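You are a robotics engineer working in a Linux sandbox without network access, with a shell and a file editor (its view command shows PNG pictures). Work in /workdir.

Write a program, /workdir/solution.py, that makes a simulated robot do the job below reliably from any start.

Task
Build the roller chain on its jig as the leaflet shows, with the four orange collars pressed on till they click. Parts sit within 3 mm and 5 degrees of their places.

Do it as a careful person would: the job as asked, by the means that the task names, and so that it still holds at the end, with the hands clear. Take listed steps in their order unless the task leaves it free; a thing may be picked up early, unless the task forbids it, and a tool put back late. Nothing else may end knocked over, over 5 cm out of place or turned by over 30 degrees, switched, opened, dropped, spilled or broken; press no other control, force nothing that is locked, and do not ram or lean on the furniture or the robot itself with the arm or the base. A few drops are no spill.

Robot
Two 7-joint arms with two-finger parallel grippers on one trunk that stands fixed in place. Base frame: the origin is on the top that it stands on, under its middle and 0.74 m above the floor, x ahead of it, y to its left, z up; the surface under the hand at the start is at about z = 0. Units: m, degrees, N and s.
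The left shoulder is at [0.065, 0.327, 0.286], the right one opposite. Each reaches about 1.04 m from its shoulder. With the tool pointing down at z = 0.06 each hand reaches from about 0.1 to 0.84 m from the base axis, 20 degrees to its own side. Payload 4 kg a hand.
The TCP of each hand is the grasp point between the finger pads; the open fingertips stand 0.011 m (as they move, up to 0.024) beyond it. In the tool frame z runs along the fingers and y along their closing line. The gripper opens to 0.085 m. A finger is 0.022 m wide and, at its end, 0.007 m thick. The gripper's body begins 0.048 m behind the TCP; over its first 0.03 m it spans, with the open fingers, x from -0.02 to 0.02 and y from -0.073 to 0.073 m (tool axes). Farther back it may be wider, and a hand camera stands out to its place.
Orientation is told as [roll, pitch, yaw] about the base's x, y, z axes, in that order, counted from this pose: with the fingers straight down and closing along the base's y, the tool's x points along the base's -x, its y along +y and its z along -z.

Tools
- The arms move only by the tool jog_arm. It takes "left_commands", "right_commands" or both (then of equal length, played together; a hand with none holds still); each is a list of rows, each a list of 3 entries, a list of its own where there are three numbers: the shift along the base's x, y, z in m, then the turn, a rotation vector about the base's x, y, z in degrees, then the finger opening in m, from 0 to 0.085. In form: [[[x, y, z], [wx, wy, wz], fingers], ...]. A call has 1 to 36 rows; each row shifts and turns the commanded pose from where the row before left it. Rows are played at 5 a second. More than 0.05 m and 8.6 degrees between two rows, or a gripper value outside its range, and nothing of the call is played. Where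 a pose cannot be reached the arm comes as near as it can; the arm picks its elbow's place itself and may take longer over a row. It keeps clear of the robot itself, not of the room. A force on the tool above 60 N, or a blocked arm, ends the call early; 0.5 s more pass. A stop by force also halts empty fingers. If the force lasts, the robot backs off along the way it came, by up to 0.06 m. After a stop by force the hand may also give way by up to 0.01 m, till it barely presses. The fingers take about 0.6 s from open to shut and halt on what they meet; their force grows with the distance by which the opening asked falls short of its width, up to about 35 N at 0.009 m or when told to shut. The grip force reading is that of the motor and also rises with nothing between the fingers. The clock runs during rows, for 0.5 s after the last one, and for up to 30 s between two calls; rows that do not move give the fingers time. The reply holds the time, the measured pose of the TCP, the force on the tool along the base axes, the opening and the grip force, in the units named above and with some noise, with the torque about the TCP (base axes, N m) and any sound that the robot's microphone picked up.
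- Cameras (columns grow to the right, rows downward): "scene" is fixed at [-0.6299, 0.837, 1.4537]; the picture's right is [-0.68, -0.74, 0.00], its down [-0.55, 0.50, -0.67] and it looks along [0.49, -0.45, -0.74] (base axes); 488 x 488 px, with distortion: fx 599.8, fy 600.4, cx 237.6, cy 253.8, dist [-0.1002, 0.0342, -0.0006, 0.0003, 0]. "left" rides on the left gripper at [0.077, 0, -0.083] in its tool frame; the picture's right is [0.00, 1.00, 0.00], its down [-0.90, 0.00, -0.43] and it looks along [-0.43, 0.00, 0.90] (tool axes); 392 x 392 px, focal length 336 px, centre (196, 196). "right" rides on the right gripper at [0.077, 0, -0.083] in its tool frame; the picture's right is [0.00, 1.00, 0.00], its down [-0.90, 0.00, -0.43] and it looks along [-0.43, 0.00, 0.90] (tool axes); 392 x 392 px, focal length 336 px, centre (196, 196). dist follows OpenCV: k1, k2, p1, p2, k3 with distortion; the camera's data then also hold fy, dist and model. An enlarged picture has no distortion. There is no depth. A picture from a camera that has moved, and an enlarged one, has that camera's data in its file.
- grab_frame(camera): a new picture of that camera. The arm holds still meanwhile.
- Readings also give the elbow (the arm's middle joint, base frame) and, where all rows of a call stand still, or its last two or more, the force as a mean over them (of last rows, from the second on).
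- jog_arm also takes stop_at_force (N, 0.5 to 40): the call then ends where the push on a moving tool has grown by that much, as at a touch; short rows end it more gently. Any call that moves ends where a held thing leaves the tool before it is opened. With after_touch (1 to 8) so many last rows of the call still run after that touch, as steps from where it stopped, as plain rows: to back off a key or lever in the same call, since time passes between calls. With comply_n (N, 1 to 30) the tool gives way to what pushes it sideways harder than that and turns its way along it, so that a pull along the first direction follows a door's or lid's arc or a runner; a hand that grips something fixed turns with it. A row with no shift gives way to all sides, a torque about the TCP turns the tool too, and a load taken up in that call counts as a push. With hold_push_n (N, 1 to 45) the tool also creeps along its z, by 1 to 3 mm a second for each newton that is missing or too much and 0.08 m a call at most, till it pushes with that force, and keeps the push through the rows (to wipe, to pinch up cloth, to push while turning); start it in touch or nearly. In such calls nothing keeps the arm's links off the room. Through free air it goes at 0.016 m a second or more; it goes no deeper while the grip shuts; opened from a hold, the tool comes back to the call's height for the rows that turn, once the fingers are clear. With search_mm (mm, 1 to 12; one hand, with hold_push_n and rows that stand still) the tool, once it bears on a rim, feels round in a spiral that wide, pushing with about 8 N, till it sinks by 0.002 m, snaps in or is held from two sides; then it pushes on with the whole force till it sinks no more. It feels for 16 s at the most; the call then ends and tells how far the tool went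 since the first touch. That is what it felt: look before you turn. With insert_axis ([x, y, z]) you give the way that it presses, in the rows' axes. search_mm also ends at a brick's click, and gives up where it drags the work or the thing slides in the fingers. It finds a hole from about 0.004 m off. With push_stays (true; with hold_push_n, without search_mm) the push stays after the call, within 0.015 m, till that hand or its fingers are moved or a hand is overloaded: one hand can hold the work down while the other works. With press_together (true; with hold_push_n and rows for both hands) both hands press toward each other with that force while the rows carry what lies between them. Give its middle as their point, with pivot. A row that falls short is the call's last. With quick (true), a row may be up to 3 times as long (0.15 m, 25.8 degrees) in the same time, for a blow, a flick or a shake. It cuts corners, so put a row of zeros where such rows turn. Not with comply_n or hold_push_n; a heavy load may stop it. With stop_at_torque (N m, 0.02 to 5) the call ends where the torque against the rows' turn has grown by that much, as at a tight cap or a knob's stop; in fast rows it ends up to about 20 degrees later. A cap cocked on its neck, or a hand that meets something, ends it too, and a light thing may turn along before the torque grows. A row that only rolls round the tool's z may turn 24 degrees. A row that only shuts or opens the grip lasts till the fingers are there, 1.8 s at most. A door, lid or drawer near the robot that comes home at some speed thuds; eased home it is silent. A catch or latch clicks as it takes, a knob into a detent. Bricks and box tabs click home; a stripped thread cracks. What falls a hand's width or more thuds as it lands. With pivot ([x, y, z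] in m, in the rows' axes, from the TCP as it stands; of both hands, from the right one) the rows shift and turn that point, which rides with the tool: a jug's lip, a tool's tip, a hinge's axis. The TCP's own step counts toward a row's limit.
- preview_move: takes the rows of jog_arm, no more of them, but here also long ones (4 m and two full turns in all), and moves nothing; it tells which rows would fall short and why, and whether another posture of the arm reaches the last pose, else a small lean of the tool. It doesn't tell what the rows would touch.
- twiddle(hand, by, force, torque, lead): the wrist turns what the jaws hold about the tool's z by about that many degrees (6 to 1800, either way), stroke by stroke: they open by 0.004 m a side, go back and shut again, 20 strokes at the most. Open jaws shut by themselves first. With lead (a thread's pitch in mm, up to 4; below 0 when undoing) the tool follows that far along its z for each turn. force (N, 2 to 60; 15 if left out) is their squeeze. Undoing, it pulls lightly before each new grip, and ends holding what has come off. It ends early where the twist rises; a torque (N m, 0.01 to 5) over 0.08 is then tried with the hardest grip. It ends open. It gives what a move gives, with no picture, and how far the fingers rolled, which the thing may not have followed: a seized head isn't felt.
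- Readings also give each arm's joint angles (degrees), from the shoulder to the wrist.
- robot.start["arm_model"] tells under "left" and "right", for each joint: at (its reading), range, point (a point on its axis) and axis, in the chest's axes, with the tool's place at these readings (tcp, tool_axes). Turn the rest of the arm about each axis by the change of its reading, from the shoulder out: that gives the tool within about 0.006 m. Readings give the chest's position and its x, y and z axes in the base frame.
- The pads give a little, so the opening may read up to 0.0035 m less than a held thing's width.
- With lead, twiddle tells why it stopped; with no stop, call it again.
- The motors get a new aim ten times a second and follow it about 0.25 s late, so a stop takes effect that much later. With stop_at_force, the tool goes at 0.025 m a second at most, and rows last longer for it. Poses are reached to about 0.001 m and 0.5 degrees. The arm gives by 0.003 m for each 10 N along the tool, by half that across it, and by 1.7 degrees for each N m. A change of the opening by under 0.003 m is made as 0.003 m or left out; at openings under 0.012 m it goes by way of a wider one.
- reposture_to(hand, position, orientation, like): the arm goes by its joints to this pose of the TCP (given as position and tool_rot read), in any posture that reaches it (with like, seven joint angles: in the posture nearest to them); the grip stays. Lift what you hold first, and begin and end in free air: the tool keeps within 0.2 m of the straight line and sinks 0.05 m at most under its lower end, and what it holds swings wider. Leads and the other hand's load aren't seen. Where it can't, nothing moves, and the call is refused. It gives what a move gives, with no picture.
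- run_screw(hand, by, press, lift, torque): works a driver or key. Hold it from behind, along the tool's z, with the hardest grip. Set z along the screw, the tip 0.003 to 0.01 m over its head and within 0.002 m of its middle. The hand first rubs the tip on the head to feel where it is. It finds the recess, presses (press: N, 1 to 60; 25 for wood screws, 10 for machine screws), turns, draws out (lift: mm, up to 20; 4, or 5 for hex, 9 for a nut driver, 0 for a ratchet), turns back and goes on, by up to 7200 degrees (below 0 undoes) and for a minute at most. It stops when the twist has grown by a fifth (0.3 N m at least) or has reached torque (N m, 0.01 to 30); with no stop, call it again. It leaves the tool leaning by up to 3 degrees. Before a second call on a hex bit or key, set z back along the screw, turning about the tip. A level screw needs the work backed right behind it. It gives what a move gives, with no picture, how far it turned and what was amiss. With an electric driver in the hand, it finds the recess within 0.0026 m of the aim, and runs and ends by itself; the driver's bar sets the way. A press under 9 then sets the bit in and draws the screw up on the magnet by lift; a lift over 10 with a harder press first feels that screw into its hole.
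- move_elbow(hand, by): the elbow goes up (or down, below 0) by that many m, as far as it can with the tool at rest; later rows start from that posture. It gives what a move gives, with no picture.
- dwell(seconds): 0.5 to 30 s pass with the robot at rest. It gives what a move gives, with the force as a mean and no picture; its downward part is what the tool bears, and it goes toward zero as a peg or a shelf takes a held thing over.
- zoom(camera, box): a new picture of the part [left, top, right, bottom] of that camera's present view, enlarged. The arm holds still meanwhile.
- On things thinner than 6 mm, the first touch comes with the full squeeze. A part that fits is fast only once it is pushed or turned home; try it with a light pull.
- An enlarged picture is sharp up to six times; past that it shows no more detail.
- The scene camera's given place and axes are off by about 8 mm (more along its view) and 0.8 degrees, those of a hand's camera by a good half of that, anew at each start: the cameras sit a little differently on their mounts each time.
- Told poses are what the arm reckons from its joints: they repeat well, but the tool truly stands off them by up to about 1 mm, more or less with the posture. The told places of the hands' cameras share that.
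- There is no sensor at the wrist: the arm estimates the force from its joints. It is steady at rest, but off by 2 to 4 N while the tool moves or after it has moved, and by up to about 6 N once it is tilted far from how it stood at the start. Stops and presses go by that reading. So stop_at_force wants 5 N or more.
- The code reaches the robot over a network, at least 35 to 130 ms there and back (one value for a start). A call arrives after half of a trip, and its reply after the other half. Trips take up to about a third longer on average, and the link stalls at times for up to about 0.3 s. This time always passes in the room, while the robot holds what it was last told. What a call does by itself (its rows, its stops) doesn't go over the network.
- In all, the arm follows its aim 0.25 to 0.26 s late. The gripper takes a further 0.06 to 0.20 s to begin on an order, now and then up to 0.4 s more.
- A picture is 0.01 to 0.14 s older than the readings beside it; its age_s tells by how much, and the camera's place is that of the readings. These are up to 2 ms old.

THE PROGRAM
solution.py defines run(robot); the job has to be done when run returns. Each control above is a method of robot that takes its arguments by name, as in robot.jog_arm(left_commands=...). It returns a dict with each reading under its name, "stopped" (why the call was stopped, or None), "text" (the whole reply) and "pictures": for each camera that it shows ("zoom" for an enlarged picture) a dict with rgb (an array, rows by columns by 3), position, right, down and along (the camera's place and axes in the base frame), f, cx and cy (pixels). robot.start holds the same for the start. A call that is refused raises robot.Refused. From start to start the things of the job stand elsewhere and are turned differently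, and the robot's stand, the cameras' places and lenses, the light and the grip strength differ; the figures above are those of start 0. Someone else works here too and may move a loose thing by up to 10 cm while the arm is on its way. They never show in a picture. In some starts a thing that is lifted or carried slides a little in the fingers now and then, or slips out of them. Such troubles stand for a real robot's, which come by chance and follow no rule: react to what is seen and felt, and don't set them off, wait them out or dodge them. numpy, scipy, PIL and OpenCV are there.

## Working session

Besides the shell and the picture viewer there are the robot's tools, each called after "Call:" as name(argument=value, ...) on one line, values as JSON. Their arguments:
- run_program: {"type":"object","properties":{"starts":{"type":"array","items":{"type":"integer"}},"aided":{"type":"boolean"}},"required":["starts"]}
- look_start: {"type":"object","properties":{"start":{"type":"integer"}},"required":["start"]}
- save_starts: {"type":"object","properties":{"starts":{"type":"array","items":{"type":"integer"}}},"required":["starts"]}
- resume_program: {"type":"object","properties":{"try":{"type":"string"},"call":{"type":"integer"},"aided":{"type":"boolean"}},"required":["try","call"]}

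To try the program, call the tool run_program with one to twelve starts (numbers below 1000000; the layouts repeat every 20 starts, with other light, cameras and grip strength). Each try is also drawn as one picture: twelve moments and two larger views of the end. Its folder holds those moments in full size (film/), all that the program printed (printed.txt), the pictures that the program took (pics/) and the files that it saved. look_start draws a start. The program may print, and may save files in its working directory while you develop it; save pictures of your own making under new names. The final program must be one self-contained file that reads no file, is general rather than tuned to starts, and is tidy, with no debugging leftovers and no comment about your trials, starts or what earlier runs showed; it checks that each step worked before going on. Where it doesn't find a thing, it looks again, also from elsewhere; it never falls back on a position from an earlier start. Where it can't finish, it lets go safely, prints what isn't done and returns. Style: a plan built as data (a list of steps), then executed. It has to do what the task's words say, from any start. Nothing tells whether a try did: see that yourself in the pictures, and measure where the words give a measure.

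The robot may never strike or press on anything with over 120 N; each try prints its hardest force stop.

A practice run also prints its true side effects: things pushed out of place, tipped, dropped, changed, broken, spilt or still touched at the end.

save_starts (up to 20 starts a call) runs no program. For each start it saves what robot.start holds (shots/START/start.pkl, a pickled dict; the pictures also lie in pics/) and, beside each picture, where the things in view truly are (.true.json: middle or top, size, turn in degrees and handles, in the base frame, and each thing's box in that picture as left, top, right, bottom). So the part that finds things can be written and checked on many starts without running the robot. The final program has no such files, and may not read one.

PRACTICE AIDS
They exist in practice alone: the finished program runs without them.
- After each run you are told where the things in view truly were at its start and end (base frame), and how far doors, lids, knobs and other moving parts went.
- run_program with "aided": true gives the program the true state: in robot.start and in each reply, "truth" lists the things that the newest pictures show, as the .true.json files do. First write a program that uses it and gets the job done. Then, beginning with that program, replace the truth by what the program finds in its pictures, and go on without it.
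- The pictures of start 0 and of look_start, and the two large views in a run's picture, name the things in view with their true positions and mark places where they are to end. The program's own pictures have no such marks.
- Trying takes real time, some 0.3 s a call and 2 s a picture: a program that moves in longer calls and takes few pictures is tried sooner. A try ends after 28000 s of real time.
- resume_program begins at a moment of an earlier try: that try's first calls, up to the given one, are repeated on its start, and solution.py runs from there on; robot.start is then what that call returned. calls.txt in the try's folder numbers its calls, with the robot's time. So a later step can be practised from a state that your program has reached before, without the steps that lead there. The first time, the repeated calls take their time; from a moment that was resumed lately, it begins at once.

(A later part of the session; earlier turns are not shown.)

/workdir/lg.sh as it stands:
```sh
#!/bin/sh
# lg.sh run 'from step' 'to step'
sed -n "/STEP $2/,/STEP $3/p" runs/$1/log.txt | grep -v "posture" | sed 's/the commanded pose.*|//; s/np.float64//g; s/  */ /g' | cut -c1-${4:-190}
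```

```bash
cd /workdir && cat src/f_job.py
```

```text
# ---------------------------------------------------------------- the bench

HIGH = 0.34
PARKS = {side: Aim(np.array([0.33, sign * 0.58, HIGH]), -120 if sign > 0 else -210) for side, sign in OUTWARD.items()}
SURVEYS = [[('right', 0.33, 0.0), ('right', 0.33, -0.3), ('left', 0.33, 0.3), ('left', 0.33, 0.6)],
           [('right', 0.25, 0.1), ('right', 0.25, -0.15), ('right', 0.25, -0.45), ('right', 0.48, -0.4),
            ('right', 0.48, -0.1), ('left', 0.25, 0.45), ('left', 0.22, 0.7), ('left', 0.48, 0.55),
            ('left', 0.48, 0.25)]]


def camera_aims(place):
    """The tool poses with the camera at a place and looking down."""
    aims = [Aim.of(Aim(np.zeros(3), yaw, lean).pose) for yaw in range(0, 360, 30) for lean in (25.5, 15, 5)]
    return [aim.shifted(place - aim.pose(CAMERA_ON_TOOL.t)) for aim in aims]


class Bench:
    """The two arms and what is known of the things round them."""

    def __init__(self, robot):
        readings = dict(robot.start)
        self.arms = {side: Arm(robot, readings, side) for side in SHOULDERS}
        self.arm = self.jig = self.ground = self.held = None
        self.stand, self.holders, self.loose = [], [], []
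        self.built = {}

    @property
    def known(self):
        """The loose parts and all that is on the jig."""
        return [*self.loose, *self.built.values()]

    @property
    def fixed(self):
        """All that is in the way of the hand, but for the loose parts."""
        return [*self.stand, *self.holders, Body(JIG_BAR, self.jig), *self.built.values()]

    @property
    def ceiling(self):
        """The height above which the hand and its load pass over all parts."""
        if not self.stand:
            return HIGH - 0.03
        return max([0.066] + [height_range(part)[1] for part in self.known]) + 0.018

    def from_jig(self, place):
        return outside(self.jig.inverse()(place)[:2], JIG_BAR.blocks[0])

    def load(self, tool):
        """The held part, if any, as it is with the tool at that pose."""
        return [Part(self.held.kind, tool * self.held.pose)] if self.held else []

    def carried(self, aim):
        return [hand(aim.pose, self.arm.read('opening')), *self.load(aim.pose)]

    def above(self, aim, z):
        """The aim, raised as far as it takes for the hand and its load to be above that height."""
        return aim.raised(max(0, z - min(height_range(body)[0] for body in self.carried(aim))))

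    # ---- moving about

    def use(self, side):
        """Makes an arm the working one; the other goes out of its way."""
        if self.arm and self.arm.side != side:
            self.travel(PARKS[self.arm.side])
        self.arm = self.arms[side]

    def routes(self, goal):
        """Ways to a goal, the most direct first: straight or by lanes in front of the stand, then over it."""
        for z, lanes in ((self.ceiling, (0.30, 0.26, 0.22)), (HIGH - 0.03, ())):
            ends = [self.above(aim, z) for aim in (self.arm.aim, goal)]
            for start, end in (ends, [self.above(aim._replace(lean=0, roll=0), z) for aim in ends]):
                yield [ends[0], start, end, ends[1]]
                for lane in lanes:
                    ways = [aim.shifted((min(0, lane - aim.position[0]), 0, 0)) for aim in (start, end)]
                    for way in (ways[:1], ways[1:], ways):
                        yield [ends[0], start, *way, end, ends[1]]

    def route(self, goal):
        """The first way that keeps clear of the stand and within the arm's range, or else the nearest to that."""
        def room(aims):
            return min(clearance(body, self.stand) for aim in aims for body in self.carried(aim))

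        wanted = min(0.025, room([self.above(aim, self.ceiling) for aim in (self.arm.aim, goal)]) - 0.002)
        best, least = None, math.inf
        for route in self.routes(goal):
            aims = self.arm.path(route, 0.03) or route
            faults = sum(not in_range(self.arm.side, aim) for aim in aims)
            if faults < least:
                faults += 10 * max(0, wanted - room(aims)) / MM
                if faults < least:
                    best, least = route, faults
        if least or len(self.arm.path(best, 0.03)) != len(self.arm.path(next(self.routes(goal)), 0.03)): log('   route', len(best), 'faults', least, mm(wanted), best[1:-1])  #dev
        return best

    def straighten(self):
        """Takes the working arm up and to its parking place by its joints, which gives it its usual posture."""
        arm = self.arm
        log('   STRAIGHTEN', arm.read('joint angles'))  #dev
        arm.follow(arm.path([arm.aim.at_height(HIGH + 0.03)], 0.045))
        if arm.fell_short and arm.aim.position[2] < HIGH:
            upright = self.above(arm.aim._replace(lean=0, roll=0), self.ceiling)
            arm.follow(arm.path([upright, upright.at_height(HIGH + 0.03)], 0.045))
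        if arm.measured.position[2] < HIGH - 0.1:
            raise Trouble(f'the {arm.side} arm does not come up from the bench')
        arm.reposture(PARKS[arm.side])

    def travel(self, goal):
        """Takes the working hand to a goal, over the parts and round the stand."""
        def cross():
            self.arm.go(*self.route(goal), goal, step=0.03 if self.held else 0.045, within=3 * MM)

        if not self.held and self.arm.twisted:
            self.straighten()
        try:
            cross()
        except Unreached:
            self.straighten()
            cross()
        self.arm.lift_elbow()

    # ---- looking

    def vantage(self, aim, parts):
        """A place near the aim from which the camera has the parts in full sight."""
        aim = self.above(aim, self.ceiling)
        shifts = [turn('z', aim.yaw) @ (x, y, z) for z in (0, 0.03)
                  for x, y in ((0, 0), (0.03, 0), (-0.03, 0), (0.06, 0), (-0.06, 0), (0, 0.055), (0, -0.055))]
        aims = [aim] + [option for option in map(aim.shifted, shifts[1:]) if strain(self.arm.side, option) < 12
                        and clearance(self.carried(option)[0], self.stand) > 0.015]
        counts = np.array([[len(self.arm.sight(option).outline(part, self.load(option.pose))[0]) for part in parts]
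                           for option in aims])
        shares = (counts / counts.max(0).clip(1)).min(1)
        detours = np.array([math.dist(option.position, aim.position) for option in aims])
        return aims[np.argmax(shares - 2 * detours)]

    def awkwardness(self, side, aim):
        """The cost of a pose to look down from."""
        return strain(side, aim) - 0.3 * aim.lean + 0.005 * abs(wrap(aim.yaw - self.arms[side].aim.yaw))

    def survey(self, stops):
        """Enlarged views from high over the stops, each with the side that took it."""
        views = []
        for side, x, y in stops:
            self.use(side)
            self.arm.grip = WIDE_OPEN
            self.travel(min(camera_aims(np.array([x, y, HIGH + 0.115])),
                            key=lambda aim: self.awkwardness(side, aim) + 3 * abs(level(aim.yaw)[0])))
            views += [(side, view) for view in self.arm.quarters()]
        return views

    def hover(self, target, eyes):
        """Brings a camera to the easiest of the eyes, each (cost, place), with the target in full sight."""
        options = [(cost + self.awkwardness(side, aim) + 6 * (side != self.arm.side), side, aim)
                   for cost, eye in eyes for aim in camera_aims(eye) for side in self.arms]
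        for cost, side, aim in sorted(options, key=lambda option: option[0]):
            sight = Sight(aim.pose, Pose(), WIDE_OPEN)
            if (cost < math.inf and sight.clear(target + ring(40, 0)).all()
                    and sight.clear(target + ring(8, 0), self.stand).any()
                    and clearance(hand(aim.pose, WIDE_OPEN), self.stand) > 0.015):
                self.use(side)
                self.arm.grip = WIDE_OPEN
                return self.travel(self.above(aim, self.ceiling))
        raise Trouble('no camera can be brought over the place')

    def look_down(self, target, height):
        """Brings a camera so high over a target, or a little aside if that is much easier."""
        shifts = [np.zeros(3)] + [reach * level(yaw) for reach in (0.05, 0.1) for yaw in range(0, 360, 60)]
        self.hover(target, [(140 * np.linalg.norm(shift), target + height * UP + shift) for shift in shifts])

    def floors(self, place, low):
        """The heights at which a stray part may have come to rest."""
        return np.array(low + ((32, 46, 60) if self.from_jig(place) < 0.05 else ())) * MM

    def examine(self, glimpse):
        """Looks at a glimpsed part from close by and from two sides, and notes it if it is real."""
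        self.look_down(glimpse.middle, 0.21)
        first = self.arm.look_at([glimpse], 0.035)
        readings = identify(first, glimpse, self.floors(glimpse.middle, (0, 9, 18)), self.known)
        log('   identify', mm(glimpse.middle), [(round(s, 2), round(p.pose.tilt), mm(p.middle)) for s, p in readings[:3]])  #dev
        parts = [part for score, part in readings[:3] if score > 0.4]
        if not parts:
            return
        part = parts[0]
        along = heading(part.pose.R[:, 2]) if part.lying else part.pose.yaw + 90
        eyes = [(6 * abs(level(yaw)[1]), first.camera.t + 0.08 * level(along + yaw)) for yaw in range(0, 360, 45)]
        self.hover(part.middle, eyes)
        score, part = triangulate([first, self.arm.look_at([part], 0.02)], parts, self.known)
        if part: log('   triangulate', round(score, 2), mm(part.middle), round(part.pose.tilt), 'foot', mm(part.foot), truth_of(part))  #dev
        if score > 0.5:
            rest = min((0, *part.kind.rests), key=lambda z: abs(z - part.foot))
            self.loose.append(part.resting_on(rest) if abs(rest - part.foot) < 2.5 * MM else part)

    def lacking(self, kind):
        """How many more parts of a kind the plan needs than are known."""
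        needed = sum(step.kind is kind and step.name not in self.built for step in PLAN)
        return needed - sum(part.kind is kind for part in self.loose)

    def search(self, kind, place):
        """Looks for missing parts: first from over their likeliest place, then from high over the whole bench."""
        def nearby():
            self.look_down(here, 0.3)
            return self.arm.quarters()

        def from_stop(stop):
            return [view for _, view in self.survey([stop])]

        here = place * (1, 1, 0)
        stops = sorted(itertools.chain(*SURVEYS), key=lambda stop: apart(stop[1:], here))
        for look in [nearby] + [functools.partial(from_stop, stop) for stop in stops]:
            if self.lacking(kind) <= 0:
                return
            with self.noting_trouble(f'looking for the {kind.name}'):
                views = look()
                parts = glimpses(views, kind, self.floors(here, (4, 16)), self.known, self.stand)
                log('  search', kind.name, [(mm(p.middle), round(p.pose.tilt)) for p in parts[:4]], round(time.process_time()))  #dev
                for glimpse in parts[:3]:
                    if self.lacking(kind) > 0:
                        with self.noting_trouble(f'looking at the {kind.name}'):
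                            self.examine(glimpse)

    # ---- getting ready

    def back_off(self):
        """Takes the hand straight up."""
        self.arm.follow(self.arm.path([self.above(self.arm.aim, self.ceiling)], 0.006))

    @contextlib.contextmanager
    def noting_trouble(self, doing):
        """Prints a trouble, backs off and lets the work go on."""
        try:
            yield
        except Trouble as trouble:
            print(f'{doing}: {trouble}')
            log('  RETRY', doing, trouble)  #dev
            self.back_off()
            if isinstance(trouble, Unreached):
                self.straighten()

    def calibrate(self):
        """Measures how the working camera sits on its hand, by looking at the jig's ends from several sides."""
        arm, across = self.arm, self.jig.yaw % 180 + 90

        def usable(station, wishes):
            post = Part(POST, self.jig * Pose((math.copysign(0.125, station), 0, JIG_TOP)))
            aims = [Aim(self.jig((station, 0, z)), across + yaw, lean) for yaw, lean, z in wishes]
            return [(aim, station) for aim in aims if strain(arm.side, aim) < 8
                    and arm.sight(aim).clear(post.pose(post.shape.corners)).all()
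                    and clearance(hand(aim.pose, WIDE_OPEN), self.stand) > 0.02]

        turns = [(yaw, 0, 0.105) for yaw in range(0, 360, 60)]
        near = max((0.1, -0.1), key=lambda station: len(usable(station, turns))
                   - apart(self.jig((station, 0, 0)), SHOULDERS[arm.side]))
        stops = usable(near, turns) + usable(near, [(yaw, -15, 0.1) for yaw in (90, 270, 0)])[:1]
        stops += usable(near, [(yaw, lean, 0.22) for lean in (20, 0) for yaw in (270, 90, 0)])[:1]
        stops.sort(key=lambda stop: arm.unwound(stop[0]).yaw)
        far = [(yaw, lean, 0.105) for lean in (0, 15, -15) for yaw in (270, 90, 0, 315, 45)]
        stops += (usable(-near, far) + usable(-0.6 * near, far))[:2]
        views = []
        for aim, station in stops:
            with self.noting_trouble('looking at the jig'):
                self.travel(aim)
                end = self.jig((math.copysign(0.1, station), 0, 0))
                views.append(arm.look_at([part for part in jig_parts(self.jig).values()
                                          if apart(part.pose.t, end) < 0.03], 0.014))
        mount, jig, scores = fit_mount(views, self.jig)
        log('mount', arm.side, mm(mount.t), Rotation.from_matrix(mount.R).as_rotvec(degrees=True), 'jig', mm(jig.t), round(jig.yaw, 2), np.round(scores, 2))  #dev
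        if sum(score > 0.5 for score in scores) < max(2, len(scores) / 2):
            raise Trouble(f'the {arm.side} camera does not show the jig clearly')
        arm.mount, self.jig = mount, jig

    def prepare(self):
        """Finds the stand, the jig and the parts, and calibrates both cameras."""
        for arm in self.arms.values():
            arm.go(arm.aim.at_height(HIGH + 0.03), step=0.045, within=0.02)
        for side, arm in self.arms.items():
            arm.reposture(PARKS[side])
        sighted = []
        for stops in SURVEYS:
            sighted += self.survey(stops)
            views = [view for _, view in sighted]
            self.stand, self.jig = find_stand(views), find_jig(views)
            if self.stand and self.jig:
                break
        else:
            raise Trouble("the jig or the leaflet's stand is nowhere to be seen")
        log('jig', mm(self.jig.t), self.jig.yaw, 'stand', mm(self.stand[1].pose.t), self.stand[1].pose.yaw)  #dev
        for side in ('right', 'left'):
            self.use(side)
            self.calibrate()
        for side, view in sighted:
            view.set_mount(self.arms[side].mount)
        self.stand, self.ground = find_stand(views) or self.stand, Ground(views)
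        self.jig = self.jig.shifted(-self.jig.t[2] * UP)
        self.built = jig_parts(self.jig)
        for score, part in laid_out(views, self.stand):
            if not any(overlap(part, other) for other in self.known):
                self.loose.append(part)
                log('   found', part.kind.name, mm(part.pose.t), round(part.pose.yaw), round(score, 2), truth_of(part))  #dev
        self.holders = find_holders(self.loose)
        for kind in PARTS:
            places = [part.middle for part in self.loose if part.kind is kind]
            self.search(kind, np.mean(places or [self.jig.t], axis=0))
```

```bash
cd /workdir && cat src/h_work.py
```

```text
# ---------------------------------------------------------------- grips

# point: on the part. width: of the part between the fingers. opening: of the fingers as they come down.
# aside: how far the middle of the fingers is from the point, in the way that the camera stands out.
Grip = namedtuple('Grip', 'cost point width opening aside')
Grasp = namedtuple('Grasp', 'cost side part grip aim')

LEANS = sorted(range(-45, 55, 3), key=abs)
PALM_ROOM = 8 * MM
GRAZE = 0.5 * MM  # how far the hand's shape, which is drawn large, may reach into another
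RELEASE, SQUEEZE = 12 * MM, 3 * MM  # how much wider and narrower than a part the fingers may stand
LONG = 0.04  # a grip wider than this is lengthwise, on round ends, and is made more gently
DETOUR = 80  # the cost of putting a part down and gripping it anew, in degrees of lean


def crossings(part):
    """The widths across which a part can be gripped as it lies, each with the yaws that give the same hold."""
    kind, axes = part.kind, part.pose.R.T
    if not kind.round:
        return [(width, [heading(axis) + side]) for axis, width in zip(axes, kind.widths) if abs(axis[2]) < 0.5
                for side in (90, -90)]
    if not 5 <= part.pose.tilt <= 175:
        return [(kind.widths[0], range(0, 360, 15))]
    across = [(kind.widths[0], [heading(axes[2]) + side]) for side in (0, 180)]
    return across + [(kind.height, [heading(axes[2]) + side]) for side in (90, -90) if abs(axes[2, 2]) < 0.25]


def grips(kind, width):
    """The grips across a width, the best first."""
    lengthwise = width > LONG
    openings = {min(WIDE_OPEN, width + gap * MM) for gap in ((22, 9) if kind.round else (16, 8))}
    options = [Grip(20 * lengthwise + 8 * i + 4 * k + 30 * bool(aside), point, width, opening, aside * MM)
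               for i, point in enumerate(kind.points[:1] if lengthwise else kind.points)
               for k, opening in enumerate(sorted(openings, reverse=True)) for aside in (0, 6, -6)]
    return sorted(options, key=lambda grip: grip.cost)


def low_corner(lean, opening):
    """The lowest point of the fingertips in the tool frame; their middle where the lean is slight."""
    return np.array([-PAD * np.clip(lean / 15, -1, 1), 0, fingertip(opening)])


def grip_aim(part, grip, yaw, lean):
    """Where the tool is when it grips a loose part. Near the ground it grips with the low corner of the fingertips."""
    kind, foot, point = part.kind, part.foot, part.pose(grip.point)
    floor = foot + 2 * MM
    if kind is PLATE:
        on_spacer = part.upright and abs(foot - max(kind.rests)) < 2.5 * MM
        floor = foot + (-8 if on_spacer else -0.7 if grip.width > LONG else 0.4) * MM
    elif part.lying:
        floor = max(floor, point[2] - grip.width / 2 + 1.5 * MM)
    axes = Aim(point, yaw, lean).pose.R
    point = point + axes[:, 1] * ((part.middle - point) @ axes[:, 1]) - grip.aside * level(yaw)
    corner = axes @ low_corner(lean, grip.width)
    inward = axes[:, 2] * (fingertip(grip.width) - kind.depth) - corner
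    aim = Aim(point - corner - inward * min(1, (point[2] - floor) / inward[2]), yaw, lean)
    return aim.raised(max(0, floor - height_range(fingers(aim.pose, grip.width))[0]))


def in_tool(tool, part):
    """A part in the frame of the tool that grips it; if its faces are alike, the nearer one counts as its top."""
    held = Part(part.kind, tool.inverse() * part.pose)
    return held.reversed() if not held.kind.round and held.pose.R[2, 2] > 0 else held


def lean_cost(aim):
    return max(aim.lean, -1.3 * aim.lean) / 2 + 2 * abs(aim.roll)


def resting(held, width):
    """The lean at which a held part is best put down, the nearer to upright the better, with its cost."""
    kind = held.kind
    slant = math.degrees(math.atan2(min(kind.widths[:2]), kind.height))

    def cost(aim):
        part = Part(kind, aim.pose * held.pose)
        if height_range(palm(aim.pose))[0] - min(part.foot, height_range(fingers(aim.pose, width))[0]) < PALM_ROOM:
            return math.inf
        costs = []
        for tilt in kind.tilts:
            cosine = min(1, abs(part.pose.R[2] @ turn('x', tilt)[2]))
            off = part.pose.tilt - tilt if kind.round else math.degrees(math.acos(cosine))
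            toppling = 90 - slant if tilt % 180 else slant
            costs.append(tilt * 1.2 + 100 * (off / toppling) ** 2)
        return min(costs) + lean_cost(aim)

    return min((cost(Aim(np.zeros(3), 0, lean)), lean) for lean in range(-54, 55, 2))


# ---------------------------------------------------------------- the job

TRIES, SEARCHES = 12, 2  # for each step: the tries, and the searches of the whole bench that may be in vain
ON_TABLE = spread((10, 10, 10), (0.1, 0.1, 10))
TOPPLED = spread((10, 10, 1), (3, 3, 10))
ON_JIG = spread((2, 2, 0.3), (0.3, 0.3, 2))
JUST_PUT = spread((2, 2, 3), (3, 3, 3))


class Job(Bench):
    """Carries out the steps of the plan."""

    def __init__(self, robot):
        super().__init__(robot)
        self.grip = self.pinch = None
        self.tried = []
        self.prospects = {}
        self.insertions = self.searches = 0
        self.offered = False

    # ---- choosing

    def seat(self, step):
        """The pose of the step's part when it is home, from where its supports were last seen."""
        tops = [self.built[name].pose(self.built[name].kind.height * UP) for name in step.supports]
        yaw = heading(tops[1] - tops[0]) if len(tops) == 2 else self.jig.yaw
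        return Pose((*np.mean(tops, axis=0)[:2], step.height * MM), turn('z', yaw))

    def entry(self, step):
        """How far above its seat the step's part first meets its supports."""
        return max(height_range(self.built[name])[1] for name in step.supports) - step.height * MM

    def grounded(self, aim):
        """Whether the palm would come too near to the table, or to the flat things on it."""
        body = palm(aim.pose)
        points = body.pose(body.shape.skin)
        points = points[points[:, 2] < 0.025]
        return len(points) > 0 and (points[:, 2].min() < PALM_ROOM or self.ground.room(points).min() < 2 * CELL)

    def easiest(self, side, aims, openings, others, rise, graze=GRAZE):
        """Of the aims, the one that costs least to come down to from so much higher, with its cost.

        The fingers need room at each of the openings, and on their way down at the first.
        """
        costs = [lean_cost(aim) + strain(side, aim) + strain(side, aim.raised(rise)) / 2
                 + 0.01 * abs(wrap(aim.yaw - self.arms[side].aim.yaw)) for aim in aims]
        best = math.inf, None
        for cost, aim in sorted(zip(costs, aims), key=lambda item: item[0]):
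            if cost >= best[0]:
                break
            if not self.grounded(aim):
                near = [other for other in others if apart(other.pose.t, aim.position) < 0.2]
                hands = [hand(aim.raised(z).pose, openings[0]) for z in (0, rise / 2)]
                room = min(*(clearance(body, self.stand) - 0.006 for body in hands),
                           *(clearance(body, near) for body in hands + [fingers(aim.pose, o) for o in openings[1:]]))
                if room > -graze:
                    cost += max(0, 6 - room / MM) + BORDERLINE * (1 - room / MM) * (room < 0.3 * MM)
                    cost += DETOUR * self.ground.in_tray(fingers(aim.pose, openings[0]))
                    best = min(best, (cost, aim), key=lambda item: item[0])
        return best

    def seating(self, side, step, held, width):
        """The best tool pose at which a part that is held in that way is home, with its cost."""
        spins = range(0, 360, 15) if step.kind.round else (0, 180)
        aims = [Aim.of(self.seat(step) * Pose(R=turn('z', spin)) * held.pose.inverse()) for spin in spins]
        aims = [aim.raised(max(0, JIG_TOP + MM - height_range(fingers(aim.pose, width))[0])) for aim in aims
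                if abs(aim.lean) < (26 if step.push else 55) and abs(aim.roll) < 25]
        others = [*self.built.values(), *(part for part in self.loose if part.kind is not step.kind)]
        openings = min(WIDE_OPEN, width + RELEASE), width - SQUEEZE
        return self.easiest(side, aims, openings, others, self.entry(step) + 0.02)

    def prospect(self, side, step, held, width):
        """What it costs to go on with a part that is held in that way: to its seat, or else to the table."""
        telltales = np.array([[0, 0, 0], [0, 0, 0.05], [0 if held.kind.round else 0.05, 0, 0]])
        key = side, width, *np.round(held.pose(telltales) / MM).ravel()
        if key not in self.prospects:
            cost = self.seating(side, step, held, width)[0]
            self.prospects[key] = cost if cost < DETOUR else min(cost, DETOUR + resting(held, width)[0])
        return self.prospects[key]

    def has_failed(self, side, aim, opening):
        """Whether much the same grip was tried in this step, or more than one with the fingers in the same places."""
        alike = [grasp for grasp in self.tried
                 if abs(wrap(grasp.aim.yaw - aim.yaw, 180)) < 20 and apart(grasp.aim.position, aim.position) < 0.009]
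        return len(alike) > 1 or any((grasp.side, grasp.grip.opening) == (side, opening) for grasp in alike)

    def best_grasp(self, step, parts, obstacles, bound=math.inf, graze=GRAZE):
        """The part, arm and grip that suit both the place where the part lies and its seat."""
        best = Grasp(bound, None, None, None, None)
        for lean, side, part in itertools.product(LEANS, self.arms, parts):
            others = [other for other in obstacles if other is not part]
            cost = 3 * (side != self.arm.side) + 8 * max(0, -OUTWARD[side] * part.pose.t[1])
            for width, yaws in crossings(part):
                for grip in grips(part.kind, width):
                    if cost + grip.cost + abs(lean) >= best.cost:
                        break
                    aim = grip_aim(part, grip, yaws[0], lean)
                    total = cost + grip.cost + self.prospect(side, step, in_tool(aim.pose, part), width)
                    if total + lean_cost(aim) >= best.cost:
                        continue
                    aims = [grip_aim(part, grip, yaw, lean) for yaw in yaws]
                    aims = [aim for aim in aims if not self.has_failed(side, aim, grip.opening)]
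                    picking, aim = self.easiest(side, aims, (grip.opening, width - SQUEEZE), others, 0.06, graze)
                    if total + picking < best.cost:
                        best = Grasp(total + picking, side, part, grip, aim)
        return best

    def choose(self, step):
        """The grasp for a step, first of parts that have fallen by the jig. If there is none, all are sought anew."""
        parts = [part for part in self.loose if part.kind is step.kind]
        strays = [part for part in parts if self.from_jig(part.middle) < 0.02]
        self.prospects = {}
        for candidates, graze in ((strays, GRAZE), (parts, GRAZE), (parts, 10 * GRAZE)):
            grasp = self.best_grasp(step, candidates, self.loose + self.fixed, graze=graze)
            if grasp.part:
                return grasp
        self.loose, self.tried = [part for part in self.loose if part.kind is not step.kind], []
        raise Trouble(f'no {step.kind.name} is known that an arm can take')

    def clearing(self, step):
        """The tool pose at which to put the held part down on the bare table, so that it is easy to take again."""
        side, obstacles = self.arm.side, self.loose + self.fixed
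        lean = resting(self.held, self.grip.width)[1]
        aims = [self.above(Aim(-UP, yaw, lean), 0.5 * MM) for yaw in range(0, 360, 30)]
        aims = [aim.shifted(self.load(aim.pose)[0].middle * (-1, -1, 0)) for aim in aims]
        options = []
        for spot, aim in itertools.product(self.ground.spots(0.04), aims):
            cost, aim = self.easiest(side, [aim.shifted(spot)], [self.grip.opening], obstacles, 0.08)
            if aim and clearance(*self.load(aim.pose), obstacles) > 0.025:
                crowding = 150 * max(0, 0.08 - self.ground.room(spot[None])[0])
                options.append((cost + crowding + 10 * apart(spot, self.arm.aim.position), aim))
        if not options:
            raise Trouble(f'there is no room to put the {step.kind.name} down')
        options.sort(key=lambda option: option[0])
        self.prospects, best = {}, (math.inf, options[0][1])
        for cost, aim in options[:60]:
            grasp = self.best_grasp(step, self.load(aim.pose), obstacles, best[0] - cost)
            if grasp.part:
                best = cost + grasp.cost, aim
        log('  clearing', round(best[0], 1), best[1], len(options), 'tilt', round(self.load(best[1].pose)[0].pose.tilt), round(time.process_time()))  #dev
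        return best[1]

    # ---- measuring

    def pinpoint(self, part):
        """Measures a loose part from close by; one that does not show is struck off the list."""
        kind, view = part.kind, self.arm.look_at([part], 0.008)
        self.loose.remove(part)
        others = self.holders + self.known
        if part.upright:
            rests = [part.foot, *(z for z in kind.rests if abs(z - part.foot) > MM)]
            poses = [Pose((*part.pose.t[:2], z), turn('z', part.pose.yaw)) for z in rests]
            fit = locate([view], part.shape, poses, 0.008, ON_TABLE, others)
            part, rest = Part(kind, fit.pose), min(rests, key=lambda z: abs(z - fit.pose.t[2]))
            log('   pinpoint', mm(fit.pose.t), round(fit.pose.yaw, 1), round(fit.score, 2), truth_of(part))  #dev
            if abs(rest - part.foot) < 4 * MM:
                part = set_down(view, part, rest)
        else:
            poses = [part.turned(turn('z', angle)).pose for angle in (0, -6, 6)]
            fit = locate([view], part.shape, poses, 0.008, TOPPLED, others)
            part = Part(kind, fit.pose)
            log('   pinpoint', mm(part.middle), 'tilt', round(fit.pose.tilt), round(fit.score, 2), truth_of(part))  #dev
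        if fit.score < (0.42 if shows(view, part, others, 1) else 0.75):
            raise Trouble(f'the {kind.name} is not where it was')
        self.loose.append(part)
        return part

    def holds(self):
        opening, width = self.arm.read('opening'), self.grip.width
        return max(width - 4.5 * MM, width / 3) < opening < width + 8 * MM

    def check_grip(self):
        if not self.holds():
            raise Trouble(f'the fingers do not hold the {self.held.kind.name}')

    def measure_held(self):
        """Measures how the held part sits in the fingers."""
        self.check_grip()
        kind, point = self.held.kind, self.grip.point
        for margin in (0.01, 0.035):
            view = self.arm.look_at(self.load(self.arm.measured.pose), margin)
            fit = locate_held(view, *self.load(view.tool), point)
            if fit.score > 0.45:
                part = Part(kind, fit.pose)
                if self.insertions % 2:
                    part = on_plumb_line(view, part, point, view.tool(self.pinch))
                new = view.tool.inverse() * part.pose  #dev
                log('   held', round(fit.score, 2), fit.count, 'moved', mm(new(point) - self.held.pose(point)), Rotation.from_matrix(new.R @ self.held.pose.R.T).as_rotvec(degrees=True).round(1), 'blend', mm(np.linalg.norm(part.pose.t - fit.pose.t)), truth_of(part))  #dev
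                self.held = Part(kind, view.tool.inverse() * part.pose)
                return
        raise Trouble(f'the {kind.name} does not show in the fingers')

    def measure_supports(self, step):
        """Measures anew what the step's part goes onto, where that shows clearly."""
        view = self.arm.look_at([self.built[name] for name in step.supports], 0.005)
        for name in step.supports:
            part = self.built[name]
            others = [other for other in self.built.values() if other is not part] + self.load(view.tool)
            fit = locate([view], part.shape, [part.pose], 0.003, ON_JIG, others)
            log('   support', name, round(fit.score, 2), fit.count, mm(self.jig.inverse()(fit.pose(part.kind.height * UP))), round(fit.pose.tilt, 1))  #dev
            if fit.score > 0.4:
                self.built[name] = Part(part.kind, fit.pose)

    def is_home(self, step):
        """Whether the step's part shows in its seat."""
        seat = self.seat(step)
        part = Part(step.kind, seat)
        view = self.arm.look_at([part], 0.006)
        poses = [seat.shifted(z * MM * UP) for z in (0, 3, 6)]
        fit = locate([view], part.shape, poses, 0.004, JUST_PUT, self.built.values())
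        off = fit.pose(part.shape.middle) - part.middle
        log('   inspect', round(fit.score, 2), fit.count, mm(off), round(fit.pose.tilt, 1), round(wrap(fit.pose.yaw - seat.yaw), 1), truth_of(part))  #dev
        return fit.score > 0.4 and np.linalg.norm(off) < 2.5 * MM and fit.pose.tilt < 4

    # ---- handling

    def fetch(self, step):
        """Picks up a part for the step."""
        if self.lacking(step.kind) > 0 and self.searches < SEARCHES:
            self.search(step.kind, self.arm.aim.position)
            self.searches += self.lacking(step.kind) > 0
        _, side, part, grip, planned = grasp = self.choose(step)
        log('  grasp', round(grasp.cost, 1), side, planned, 'tilt', round(part.pose.tilt), mm(grip.point), mm(grip.width), mm(grip.opening), round(time.process_time()))  #dev
        self.use(side)
        self.tried.append(grasp)
        self.grip, self.insertions, arm = grip, 0, self.arm
        arm.grip = grip.opening

        def aim_at(part):
            turns = [wrap(yaw - planned.yaw) for _, yaws in crossings(part) for yaw in yaws]
            change = min((angle for angle in turns if abs(angle) < 20), key=abs, default=0)
            return grip_aim(part, grip, planned.yaw + change, planned.lean)

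        self.travel(self.above(planned, self.ceiling))
        part = self.pinpoint(part)
        arm.go(self.above(aim_at(part), height_range(part)[1] + 0.018), step=0.015)
        part = self.pinpoint(part)
        aim = aim_at(part)
        descent = arm.path([aim.at_height(arm.aim.position[2] - 0.006), aim], 0.004)
        arm.follow(descent, stop_at_force=10)
        if arm.miss(aim) > 3 * MM:
            if arm.fell_short:
                raise Unreached(f'the {side} arm does not reach the {step.kind.name}')
            raise Trouble(f'the fingers met something beside the {step.kind.name}')
        self.loose.remove(part)
        self.held = in_tool(arm.measured.pose, part)
        self.pinch = self.held.pose(grip.point)
        log('   at', mm(arm.measured.position - aim.position), mm(aim.position))  #dev
        arm.set_grip(grip.width - 6 * MM if grip.width > LONG else 0)
        log('   gripped', mm(arm.read('opening')), arm.read('grasp_force'), arm.read('contact_force'))  #dev
        self.check_grip()
        self.tried = []
        arm.go(aim.raised(0.004), aim.raised(0.028), step=0.006)

    def insert(self, step, aim):
        """Brings the held part home, with the tool turned much as in the aim."""
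        arm, entry = self.arm, self.entry(step)
        spin = (self.seat(step).inverse() * aim.pose * self.held.pose).yaw

        def home():
            return Aim.of(self.seat(step) * Pose(R=turn('z', spin)) * self.held.pose.inverse())

        self.offered = False
        self.insertions += 1
        self.travel(self.vantage(aim, [self.built[name] for name in step.supports]))
        self.measure_held()
        self.measure_supports(step)
        if strain(arm.side, home()) == math.inf:
            raise Trouble(f'the {step.kind.name} has turned in the fingers')
        arm.go(self.above(home(), self.ceiling), home().raised(entry + 0.009), step=0.012)
        self.measure_held()
        aim = home()
        arm.go(aim.raised(entry + 0.004), step=0.003)
        least = max(0.3 * MM, JIG_TOP + MM - height_range(fingers(aim.pose, self.grip.width))[0])
        heights = [*np.arange(entry + 0.003, entry - 0.004, -0.001), *np.arange(entry - 0.005, 0.004, -0.003)]
        heights = [z for z in heights if z > least + 0.002] + [least + 0.002, least + 0.001, least]
        log('   start', mm(arm.measured.position - aim.position), arm.read('contact_force'))  #dev
        self.offered, arm.clicked = True, False
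        if step.push:
            self.press(aim, entry + 0.003, step.push)
        else:
            arm.follow([aim.raised(z) for z in heights], stop_at_force=9)
        left = arm.measured.position[2] - aim.position[2]
        log('   end', mm(arm.measured.position - aim.position), arm.read('contact_force'), arm.read('moment'), mm(arm.read('opening')), arm.clicked)  #dev
        if not arm.clicked and left > min(6 * MM, max(entry / 2, entry - 3 * MM)):
            raise Trouble(f'the {step.kind.name} did not go home')

    def press(self, aim, height, force):
        """Goes down toward the aim from that height over it until the tool pushes with the force, then eases off."""
        arm = self.arm
        if not arm.follow([aim.raised(z) for z in np.arange(height, -0.016, -0.001)], stop_at_force=force)['stopped']:
            arm.follow(arm.path([aim.at_height(arm.measured.position[2])], 0.005))

    def press_home(self, step):
        """Presses on the step's part with the shut fingertips."""
        arm, top = self.arm, self.seat(step)(step.kind.height * UP)
        aims = [Aim(top, yaw, lean) for yaw in range(0, 360, 30) for lean in (0, 15, -15)]
        aims = [aim.shifted(-aim.pose.R @ low_corner(aim.lean, 0)) for aim in aims]
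        _, aim = self.easiest(arm.side, aims, [0], self.known, 0.04)
        if aim is None:
            raise Trouble(f'the {arm.side} arm cannot press on the {step.kind.name}')
        log('   PRESS', aim)  #dev
        arm.grip = 0
        self.travel(aim.raised(0.012))
        self.press(aim, 0.011, step.push + 8)
        log('   pressed', mm(arm.measured.position - aim.position), arm.clicked)  #dev
        arm.go(aim.raised(0.03), step=0.006, within=0.004)
        arm.set_grip(0.04)

    def let_go(self):
        arm = self.arm
        arm.set_grip(min(WIDE_OPEN, self.grip.width + RELEASE))
        self.held = None
        arm.go(arm.aim.raised(0.02), step=0.006, within=0.004)

    def put_down(self, step):
        """Lays the held part on the bare table, as nearly upright as the hand can turn it; returns it as laid."""
        with self.noting_trouble(step.name):
            self.measure_held()
        if not self.held:
            raise Trouble(f'the {step.kind.name} has left the fingers')
        arm, aim = self.arm, self.clearing(step)
        self.offered = False
        self.travel(self.above(aim, self.ceiling))
        arm.go(aim.raised(0.015), step=0.012)
        arm.follow(arm.path([aim], 0.002), stop_at_force=8)
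        part = self.load(arm.measured.pose)[0]
        log('   put', mm(arm.measured.position - aim.position), truth_of(part))  #dev
        self.let_go()
        return part

    def inspect(self, step):
        """Makes sure that the step's part is home: it has clicked if it should, and it shows in its seat."""
        part = Part(step.kind, self.seat(step))
        if step.push and not self.arm.clicked:
            self.press_home(step)
        self.travel(self.vantage(self.arm.aim, [part]))
        if not self.is_home(step):
            self.look_down(part.middle, 0.17)
            if not self.is_home(step):
                self.offered = False
                raise Trouble(f'{step.name} is not in its seat')
        self.built[step.name] = part

    def back_off(self):
        """Takes the hand straight up; fingers that have lost their part are opened first."""
        arm = self.arm
        arm.follow([], rest=2)
        if self.held and not self.holds():
            arm.set_grip(min(WIDE_OPEN, max(self.grip.opening, arm.read('opening') + 0.006)))
            self.held = None
        super().back_off()

    def advance(self, step):
        """Takes a step as far as it goes from where it stands."""
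        if not self.held and not self.offered:
            self.fetch(step)
        if self.held:
            cost, aim = self.seating(self.arm.side, step, self.held, self.grip.width)
            log('  seating', round(cost, 1), aim)  #dev
            if aim is None or self.insertions > 2:
                return self.examine(self.put_down(step))
            self.insert(step, aim)
            self.let_go()
        self.inspect(step)

    def carry_out(self, step):
        """Does a step, with a new try after each trouble and after each change of grip."""
        log('STEP', step.name, round(time.process_time()))  #dev
        self.tried, self.offered, self.searches = [], False, 0
        for _ in range(TRIES):
            with self.noting_trouble(step.name):
                self.advance(step)
            if step.name in self.built:
                return
        raise Trouble(f'{step.name} could not be put in place')

    def withdraw(self):
        """Puts down what the hand may still hold and takes the hand away."""
        if self.held:
            with contextlib.suppress(Trouble), self.noting_trouble('putting down'):
                self.put_down(next(step for step in PLAN if step.name not in self.built))
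        if self.arm:
            with contextlib.suppress(Trouble), self.noting_trouble('withdrawing'):
                self.travel(PARKS[self.arm.side])
```

```bash
cd /workdir && ./lg.sh 028_start68 'upper plate 1-2' 'collar 1' 220 | head -120
```

```text
[c339 v124 916.5] STEP upper plate 1-2 434
[c339 v124 916.5] grasp 49.3 left <[257.7, 42.6, 25.1] y145.3 l-3.0 r0.0> tilt 11 [0.0, 0.0, 2.0] 28.0 36.0 461
[c341 v125 946.4] pinpoint [256.5, 43.7, 7.1] tilt 11 0.85 err[0.5, -0.3, 0.1] tilt 11
[c343 v126 948.5] pinpoint [256.8, 43.7, 7.7] tilt 12 0.8 err[0.8, -0.3, 0.7] tilt 11
[c344 v126 951.1] > jog_arm stopped in row 9 (left hand): the force on the tool changed by as much as was asked; [257.1, 41.7, 31.5]
[c344 v126 951.1] RETRY upper plate 1-2 the fingers met something beside the outer plate
[c346 v126 956.0] grasp 54.8 left <[133.3, 42.7, 38.0] y124.1 l-30.0 r0.0> tilt 0 [0.0, 0.0, 2.0] 28.0 44.0 501
[c348 v126 989.9] ELBOW <[133.5, 43.1, 108.6] y124.2 l-30.0 r0.0> [ 57. 38. -17. 105. 2. 67. -19.] [0.2041, 0.1161, 0.618]
[c350 v127 991.1] pinpoint [128.9, 50.8, 21.2] 123.6 0.83 err[-0.1, -0.2, 1.2] tilt 0
[c352 v128 993.2] pinpoint [128.8, 50.7, 21.3] 123.4 0.8 err[-0.2, -0.3, 1.3] tilt 0
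[c353 v128 996.3] at [0.6, -0.4, -0.4] [133.6, 43.4, 38.0]
[c354 v128 997.9] gripped 28.2 28.5 [0.0, -0.8, -1.2]
[c355 v128 1000.1] seating 23.6 <[269.8, 379.8, 74.8] y-90.2 l-29.9 r-0.1>
[c356 v128 1003.9] > jog_arm INJECTED drop | [167.6, 127.1, 117.2]
[c356 v128 1003.9] RETRY upper plate 1-2 the left arm was stopped: INJECTED drop
[c364 v132 1012.8] search outer plate [([138.8, 77.3, 11.2], 1), ([229.1, 53.6, 29.4], 93), ([263.8, 52.3, 17.5], 91), ([248.4, 63.8, 17.5], 90)] 518
[c366 v133 1031.8] identify [138.8, 77.3, 11.2] [((0.95), 1, [139.0, 77.3, 10.7]), ((0.95), 1, [139.0, 77.3, 10.7]), ((0.57), 86, [139.5, 60.2, 12.7])]
[c368 v134 1039.2] triangulate 0.94 [139.0, 77.2, 10.6] 1 foot 8.5 err[0.0, 0.2, 0.6] tilt 0
[c368 v134 1039.2] grasp 53.7 left <[259.2, 42.0, 27.0] y144.6 l-15.0 r0.0> tilt 12 [0.0, 0.0, 2.0] 28.0 36.0 563
[c370 v134 1075.8] ELBOW <[259.6, 41.9, 98.3] y144.3 l-15.3 r0.0> [ 66. 34. 21. 108. -17. 57. 1.] [0.1609, 0.117, 0.6348]
[c372 v135 1077.0] pinpoint [256.6, 43.2, 7.5] tilt 12 0.86 err[0.6, -0.8, 0.5] tilt 11
[c374 v136 1079.1] pinpoint [257.0, 43.1, 7.9] tilt 13 0.79 err[1.0, -0.9, 0.9] tilt 11
[c375 v136 1081.8] > jog_arm stopped in row 9 (left hand): the force on the tool changed by as much as was asked; [259.9, 40.6, 33.0]
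[c375 v136 1081.8] RETRY upper plate 1-2 the fingers met something beside the outer plate
[c377 v136 1086.6] grasp 55.5 left <[124.5, 91.6, 33.9] y135.2 l-15.0 r0.0> tilt 1 [18.0, 0.0, 2.0] 28.0 44.0 607
[c379 v137 1118.6] pinpoint [138.8, 76.7, 8.8] 135.4 0.91 err[-0.2, -0.3, 0.8] tilt 0
[c381 v138 1120.9] pinpoint [139.0, 76.9, 9.3] 135.4 0.84 err[0.0, -0.1, 1.3] tilt 0
[c382 v138 1123.5] at [-0.2, 0.1, 1.0] [124.3, 91.4, 33.9]
[c383 v138 1125.1] gripped 28.2 28.8 [-0.6, -1.0, 0.2]
[c384 v138 1127.3] seating 24.8 <[269.9, 349.1, 84.1] y-90.7 l-14.8 r0.0>
[c386 v139 1132.7] held 0.89 132 moved [-0.1, -0.1, -0.8] [-0.2 -0.3 -0.1] blend 0.0 err[0.2, -0.0, 0.4] tilt 0
[c387 v140 1132.7] support pin 1 0.83 108 [-74.5, 0.3, 66.3] 0.3
[c387 v140 1132.7] support pin 2 0.73 108 [-24.3, 0.0, 66.3] 0.4
[c389 v141 1135.8] held 0.88 132 moved [-0.1, 0.0, 0.1] [-0.2 -0.3 0.1] blend 0.0 err[-0.6, 0.1, 0.3] tilt 1
[c390 v141 1137.7] start [-0.4, 0.4, 12.6] [0.1, 1.1, 0.9]
[c391 v141 1140.9] end [0.1, -0.0, 1.4] [-0.5, 0.2, 0.9] [-0.01, -0.16, 0.15] 28.2 False
[c395 v142 1145.7] inspect 0.93 114 [0.3, 0.1, 0.7] 0.7 0.1 err[-0.2, -0.3, 0.3] tilt 0
[c395 v142 1145.7] STEP upper plate 3-4 609
[c395 v142 1145.7] grasp 56.5 left <[257.0, 43.1, 26.3] y144.5 l0.0 r0.0> tilt 13 [0.0, 0.0, 2.0] 28.0 36.0 639
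[c397 v143 1180.4] pinpoint [256.4, 43.2, 7.8] tilt 11 0.88 err[0.4, -0.8, 0.8] tilt 11
[c399 v144 1182.7] pinpoint [256.4, 43.5, 7.6] tilt 12 0.84 err[0.4, -0.5, 0.6] tilt 11
[c400 v144 1185.4] > jog_arm stopped in row 9 (left hand): the force on the tool changed by as much as was asked; [255.2, 42.9, 30.9]
[c400 v144 1185.4] RETRY upper plate 3-4 the fingers met something beside the outer plate
[c402 v144 1190.2] grasp 63.0 left <[257.1, 42.9, 26.0] y144.4 l-3.0 r0.0> tilt 12 [0.0, 0.0, 2.0] 28.0 44.0 672
[c404 v145 1221.6] pinpoint [256.2, 43.4, 7.7] tilt 11 0.89 err[0.2, -0.6, 0.7] tilt 11
[c406 v146 1223.9] pinpoint [256.7, 43.2, 8.1] tilt 12 0.81 err[0.7, -0.8, 1.1] tilt 11
[c407 v146 1226.9] RETRY upper plate 3-4 the fingers met something beside the outer plate
[c409 v146 1231.9] grasp 92.9 left <[242.0, 53.7, 27.7] y144.5 l0.0 r0.0> tilt 12 [18.0, 0.0, 2.0] 28.0 44.0 719
[c411 v147 1263.5] pinpoint [256.2, 43.6, 7.9] tilt 11 0.88 err[0.2, -0.4, 0.9] tilt 11
[c413 v148 1265.8] pinpoint [256.2, 43.5, 7.8] tilt 11 0.86 err[0.2, -0.5, 0.8] tilt 11
[c414 v148 1268.8] at [0.7, -0.7, 2.3] [241.7, 54.0, 27.3]
[c415 v148 1270.4] gripped 12.2 28.7 [-6.3, -4.2, 19.3]
[c415 v148 1270.4] RETRY upper plate 3-4 the fingers do not hold the outer plate
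[c423 v152 1281.8] search outer plate [([267.6, 23.3, 17.5], 90), ([233.0, 50.0, 17.5], 89), ([259.0, 46.0, 4.4], 2), ([223.4, 65.0, 29.5], 89)] 732
[c425 v153 1297.2] identify [267.6, 23.3, 17.5] [((0.92), 2, [259.5, 45.9, 3.4]), ((0.92), 2, [259.5, 45.9, 3.4]), ((0.61), 92, [243.0, 44.5, 22.7])]
[c427 v154 1304.4] triangulate 0.9 [259.4, 45.9, 3.8] 0 foot 1.7 err[0.4, -0.1, 1.8] tilt 0
[c427 v154 1304.4] grasp 44.7 right <[273.4, 34.0, 24.4] y-40.4 l-3.0 r0.0> tilt 0 [-18.0, 0.0, 2.0] 28.0 36.0 755
[c430 v155 1333.5] pinpoint [259.4, 46.0, 0.8] 140.2 0.95 err[0.4, -0.0, 0.8] tilt 0
[c432 v156 1335.7] pinpoint [259.8, 46.2, 0.9] 140.2 0.89 err[0.8, 0.2, 0.9] tilt 0
[c433 v156 1338.0] > jog_arm stopped in row 7 (right hand): the force on the tool changed by as much as was asked; [272.7, 34.2, 30.7]
[c433 v156 1338.0] RETRY upper plate 3-4 the fingers met something beside the outer plate
[c435 v156 1342.8] grasp 42.9 right <[274.0, 34.4, 24.4] y-39.8 l-3.0 r0.0> tilt 0 [-18.0, 0.0, 2.0] 28.0 44.0 770
[c437 v157 1359.3] pinpoint [259.4, 45.8, 0.4] 140.2 0.96 err[0.4, -0.2, 0.4] tilt 0
[c439 v158 1361.8] pinpoint [259.8, 46.1, 0.6] 140.2 0.89 err[0.8, 0.1, 0.6] tilt 0
[c440 v158 1364.0] > jog_arm stopped in row 7 (right hand): the force on the tool changed by as much as was asked; [274.3, 34.6, 30.4]
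[c440 v158 1364.0] RETRY upper plate 3-4 the fingers met something beside the outer plate
[c442 v158 1368.8] grasp 60.1 right <[245.7, 57.9, 24.4] y140.2 l-3.0 r0.0> tilt 0 [18.0, 0.0, 2.0] 28.0 44.0 800
[c444 v159 1405.2] pinpoint [260.5, 46.1, 0.4] 140.2 0.96 err[1.5, 0.1, 0.4] tilt 0
[c446 v160 1407.7] pinpoint [259.7, 45.8, 0.6] 140.2 0.9 err[0.7, -0.2, 0.6] tilt 0
[c447 v160 1410.0] > jog_arm stopped in row 7 (right hand): the force on the tool changed by as much as was asked; [246.7, 57.4, 29.9]
[c447 v160 1410.0] RETRY upper plate 3-4 the fingers met something beside the outer plate
[c449 v160 1414.8] grasp 72.9 right <[265.7, 40.8, 25.6] y140.2 l12.0 r0.0> tilt 0 [0.0, 0.0, 2.0] 28.0 36.0 844
[c451 v160 1448.6] ELBOW <[265.3, 41.5, 107.9] y140.2 l11.8 r0.0> [ 85. 34. 23. 105. -2. 47. -104.] [0.087, -0.0961, 0.635]
[c453 v161 1449.8] pinpoint [259.9, 45.9, 0.1] 140.3 0.96 err[0.9, -0.1, 0.1] tilt 0
[c455 v162 1452.3] pinpoint [259.4, 45.8, 0.2] 140.3 0.94 err[0.4, -0.2, 0.2] tilt 0
[c456 v162 1454.6] > jog_arm stopped in row 7 (right hand): the force on the tool changed by as much as was asked; [266.0, 41.2, 32.6]
[c456 v162 1454.6] RETRY upper plate 3-4 the fingers met something beside the outer plate
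[c458 v162 1459.4] grasp 86.4 left <[252.8, 51.3, 25.9] y140.3 l-15.0 r0.0> tilt 0 [0.0, 0.0, 2.0] 28.0 36.0 895
[c460 v162 1495.6] ELBOW <[330.2, -579.7, 339.1] y149.9 l-0.1 r-0.1> [ 84. -13. 118. 93. 11. 81. 3.] [0.066, -0.4168, 0.6979]
[c463 v163 1500.9] pinpoint [259.4, 45.5, 1.4] 139.8 0.88 err[0.4, -0.5, 1.4] tilt 0
[c465 v164 1503.1] pinpoint [259.7, 45.5, 1.5] 139.9 0.82 err[0.7, -0.5, 1.5] tilt 0
[c466 v164 1505.3] > jog_arm stopped in row 7 (left hand): the force on the tool changed by as much as was asked; [253.8, 50.7, 33.0]
[c466 v164 1505.3] RETRY upper plate 3-4 the fingers met something beside the outer plate
[c468 v164 1510.2] grasp 86.8 left <[252.9, 51.1, 25.9] y139.9 l-15.0 r0.0> tilt 0 [0.0, 0.0, 2.0] 28.0 44.0 946
[c470 v165 1541.6] pinpoint [259.4, 45.5, 1.3] 139.8 0.89 err[0.4, -0.5, 1.3] tilt 0
[c472 v166 1544.0] pinpoint [260.0, 45.5, 1.6] 139.9 0.83 err[1.0, -0.5, 1.6] tilt 0
[c473 v166 1546.3] > jog_arm stopped in row 7 (left hand): the force on the tool changed by as much as was asked; [253.2, 51.1, 32.1]
[c473 v166 1546.3] RETRY upper plate 3-4 the fingers met something beside the outer plate
[c475 v166 1551.1] grasp 73.2 left <[266.0, 40.5, 26.3] y139.9 l-27.0 r0.0> tilt 0 [0.0, 0.0, 2.0] 28.0 36.0 986
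[c477 v167 1582.7] pinpoint [260.0, 45.2, 1.4] 139.9 0.87 err[1.0, -0.8, 1.4] tilt 0
[c479 v168 1585.2] pinpoint [260.1, 45.0, 1.4] 139.9 0.86 err[1.1, -1.0, 1.4] tilt 0
[c480 v168 1587.4] > jog_arm stopped in row 7 (left hand): the force on the tool changed by as much as was asked; [266.1, 39.3, 33.0]
[c480 v168 1587.4] RETRY upper plate 3-4 the fingers met something beside the outer plate
[c482 v168 1592.2] grasp 111.7 left <[261.5, 47.3, 14.8] y-130.1 l12.0 r0.0> tilt 0 [0.0, 0.0, 2.0] 77.5 85.0 1039
[c484 v169 1626.2] pinpoint [259.2, 46.0, 1.0] 139.6 0.91 err[0.2, -0.0, 1.0] tilt 0
[c486 v170 1628.7] pinpoint [259.3, 46.3, 1.4] 139.7 0.82 err[0.3, 0.3, 1.4] tilt 0
[c487 v170 1631.3] at [0.4, 0.5, 0.3] [260.9, 48.2, 14.8]
[c488 v170 1632.9] gripped 78.1 17.1 [0.1, -0.4, 3.8]
[c489 v170 1635.1] seating inf None
[c490 v171 1635.1] held 0.67 128 moved [0.2, -0.3, 0.1] [-0.7 -2. -0.6] blend 0.0 err[-0.4, 0.2, 0.6] tilt 0
[c490 v171 1635.1] clearing 35.0 <[483.2, -85.1, 18.1] y-120.0 l0.0 r0.0> 303 tilt 14 1055
[c493 v171 1659.5] put [0.5, 0.2, 0.2] err[-0.5, 0.3, 1.1] tilt 12
[c497 v172 1665.4] identify [480.5, -89.7, 6.1] [((0.89), 1, [480.1, -90.7, 3.8]), ((0.89), 1, [480.1, -90.7, 3.8]), ((0.6), 85, [468.9, -95.8, 24.4])]
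[c499 v173 1672.5] triangulate 0.89 [480.2, -90.8, 3.2] 1 foot 0.9 err[-0.8, 0.2, 1.2] tilt 0
[c499 v173 1672.5] grasp 19.9 right <[480.2, -90.8, 23.8] y-30.4 l0.0 r0.0> tilt 1 [0.0, 0.0, 2.0] 28.0 44.0 1065
[c500 v173 1682.8] STRAIGHTEN [84.2, -12.7, 118.2, 93.3, 11.2, 80.9, 2.7]
[c504 v174 1696.7] pinpoint [480.8, -90.7, 1.2] 150.2 0.9 err[-0.2, 0.3, 1.2] tilt 0
[c506 v175 1699.1] pinpoint [480.9, -90.2, 1.2] 150.1 0.86 err[-0.1, 0.8, 1.2] tilt 0
[c507 v175 1701.8] at [0.4, 0.2, 0.1] [481.1, -90.3, 23.8]
[c508 v175 1703.3] gripped 28.2 28.5 [0.2, -0.3, 0.6]
[c509 v175 1705.5] seating 13.8 <[269.8, 269.9, 81.2] y-92.3 l-0.1 r-0.1>
[c511 v176 1710.1] held 0.92 132 moved [-0.3, 0.7, 0.3] [ 0.2 -0.3 -0.1] blend 0.1 err[0.5, -0.2, -0.2] tilt 0
[c512 v177 1710.1] support pin 3 0.88 108 [25.7, 0.4, 66.3] 0.3
[c512 v177 1710.1] support pin 4 0.82 108 [76.0, 0.4, 66.1] 0.3
[c514 v178 1713.1] held 0.91 132 moved [-0.0, 0.0, 0.0] [ 0.1 -0.1 -0. ] blend 0.1 err[0.8, -0.7, -0.2] tilt 0
[c515 v178 1715.0] start [-0.1, 0.1, 12.7] [2.5, 1.0, 0.1]
[c516 v178 1718.2] end [0.6, -0.0, 0.3] [1.4, 0.8, 1.0] [-0.09, 0.09, 0.21] 28.2 False
[c520 v179 1723.0] inspect 0.9 115 [0.5, 0.2, -0.0] 0.7 0.0 err[-0.0, -0.6, 0.3] tilt 0
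[c520 v179 1723.0] STEP collar 1 1066
```

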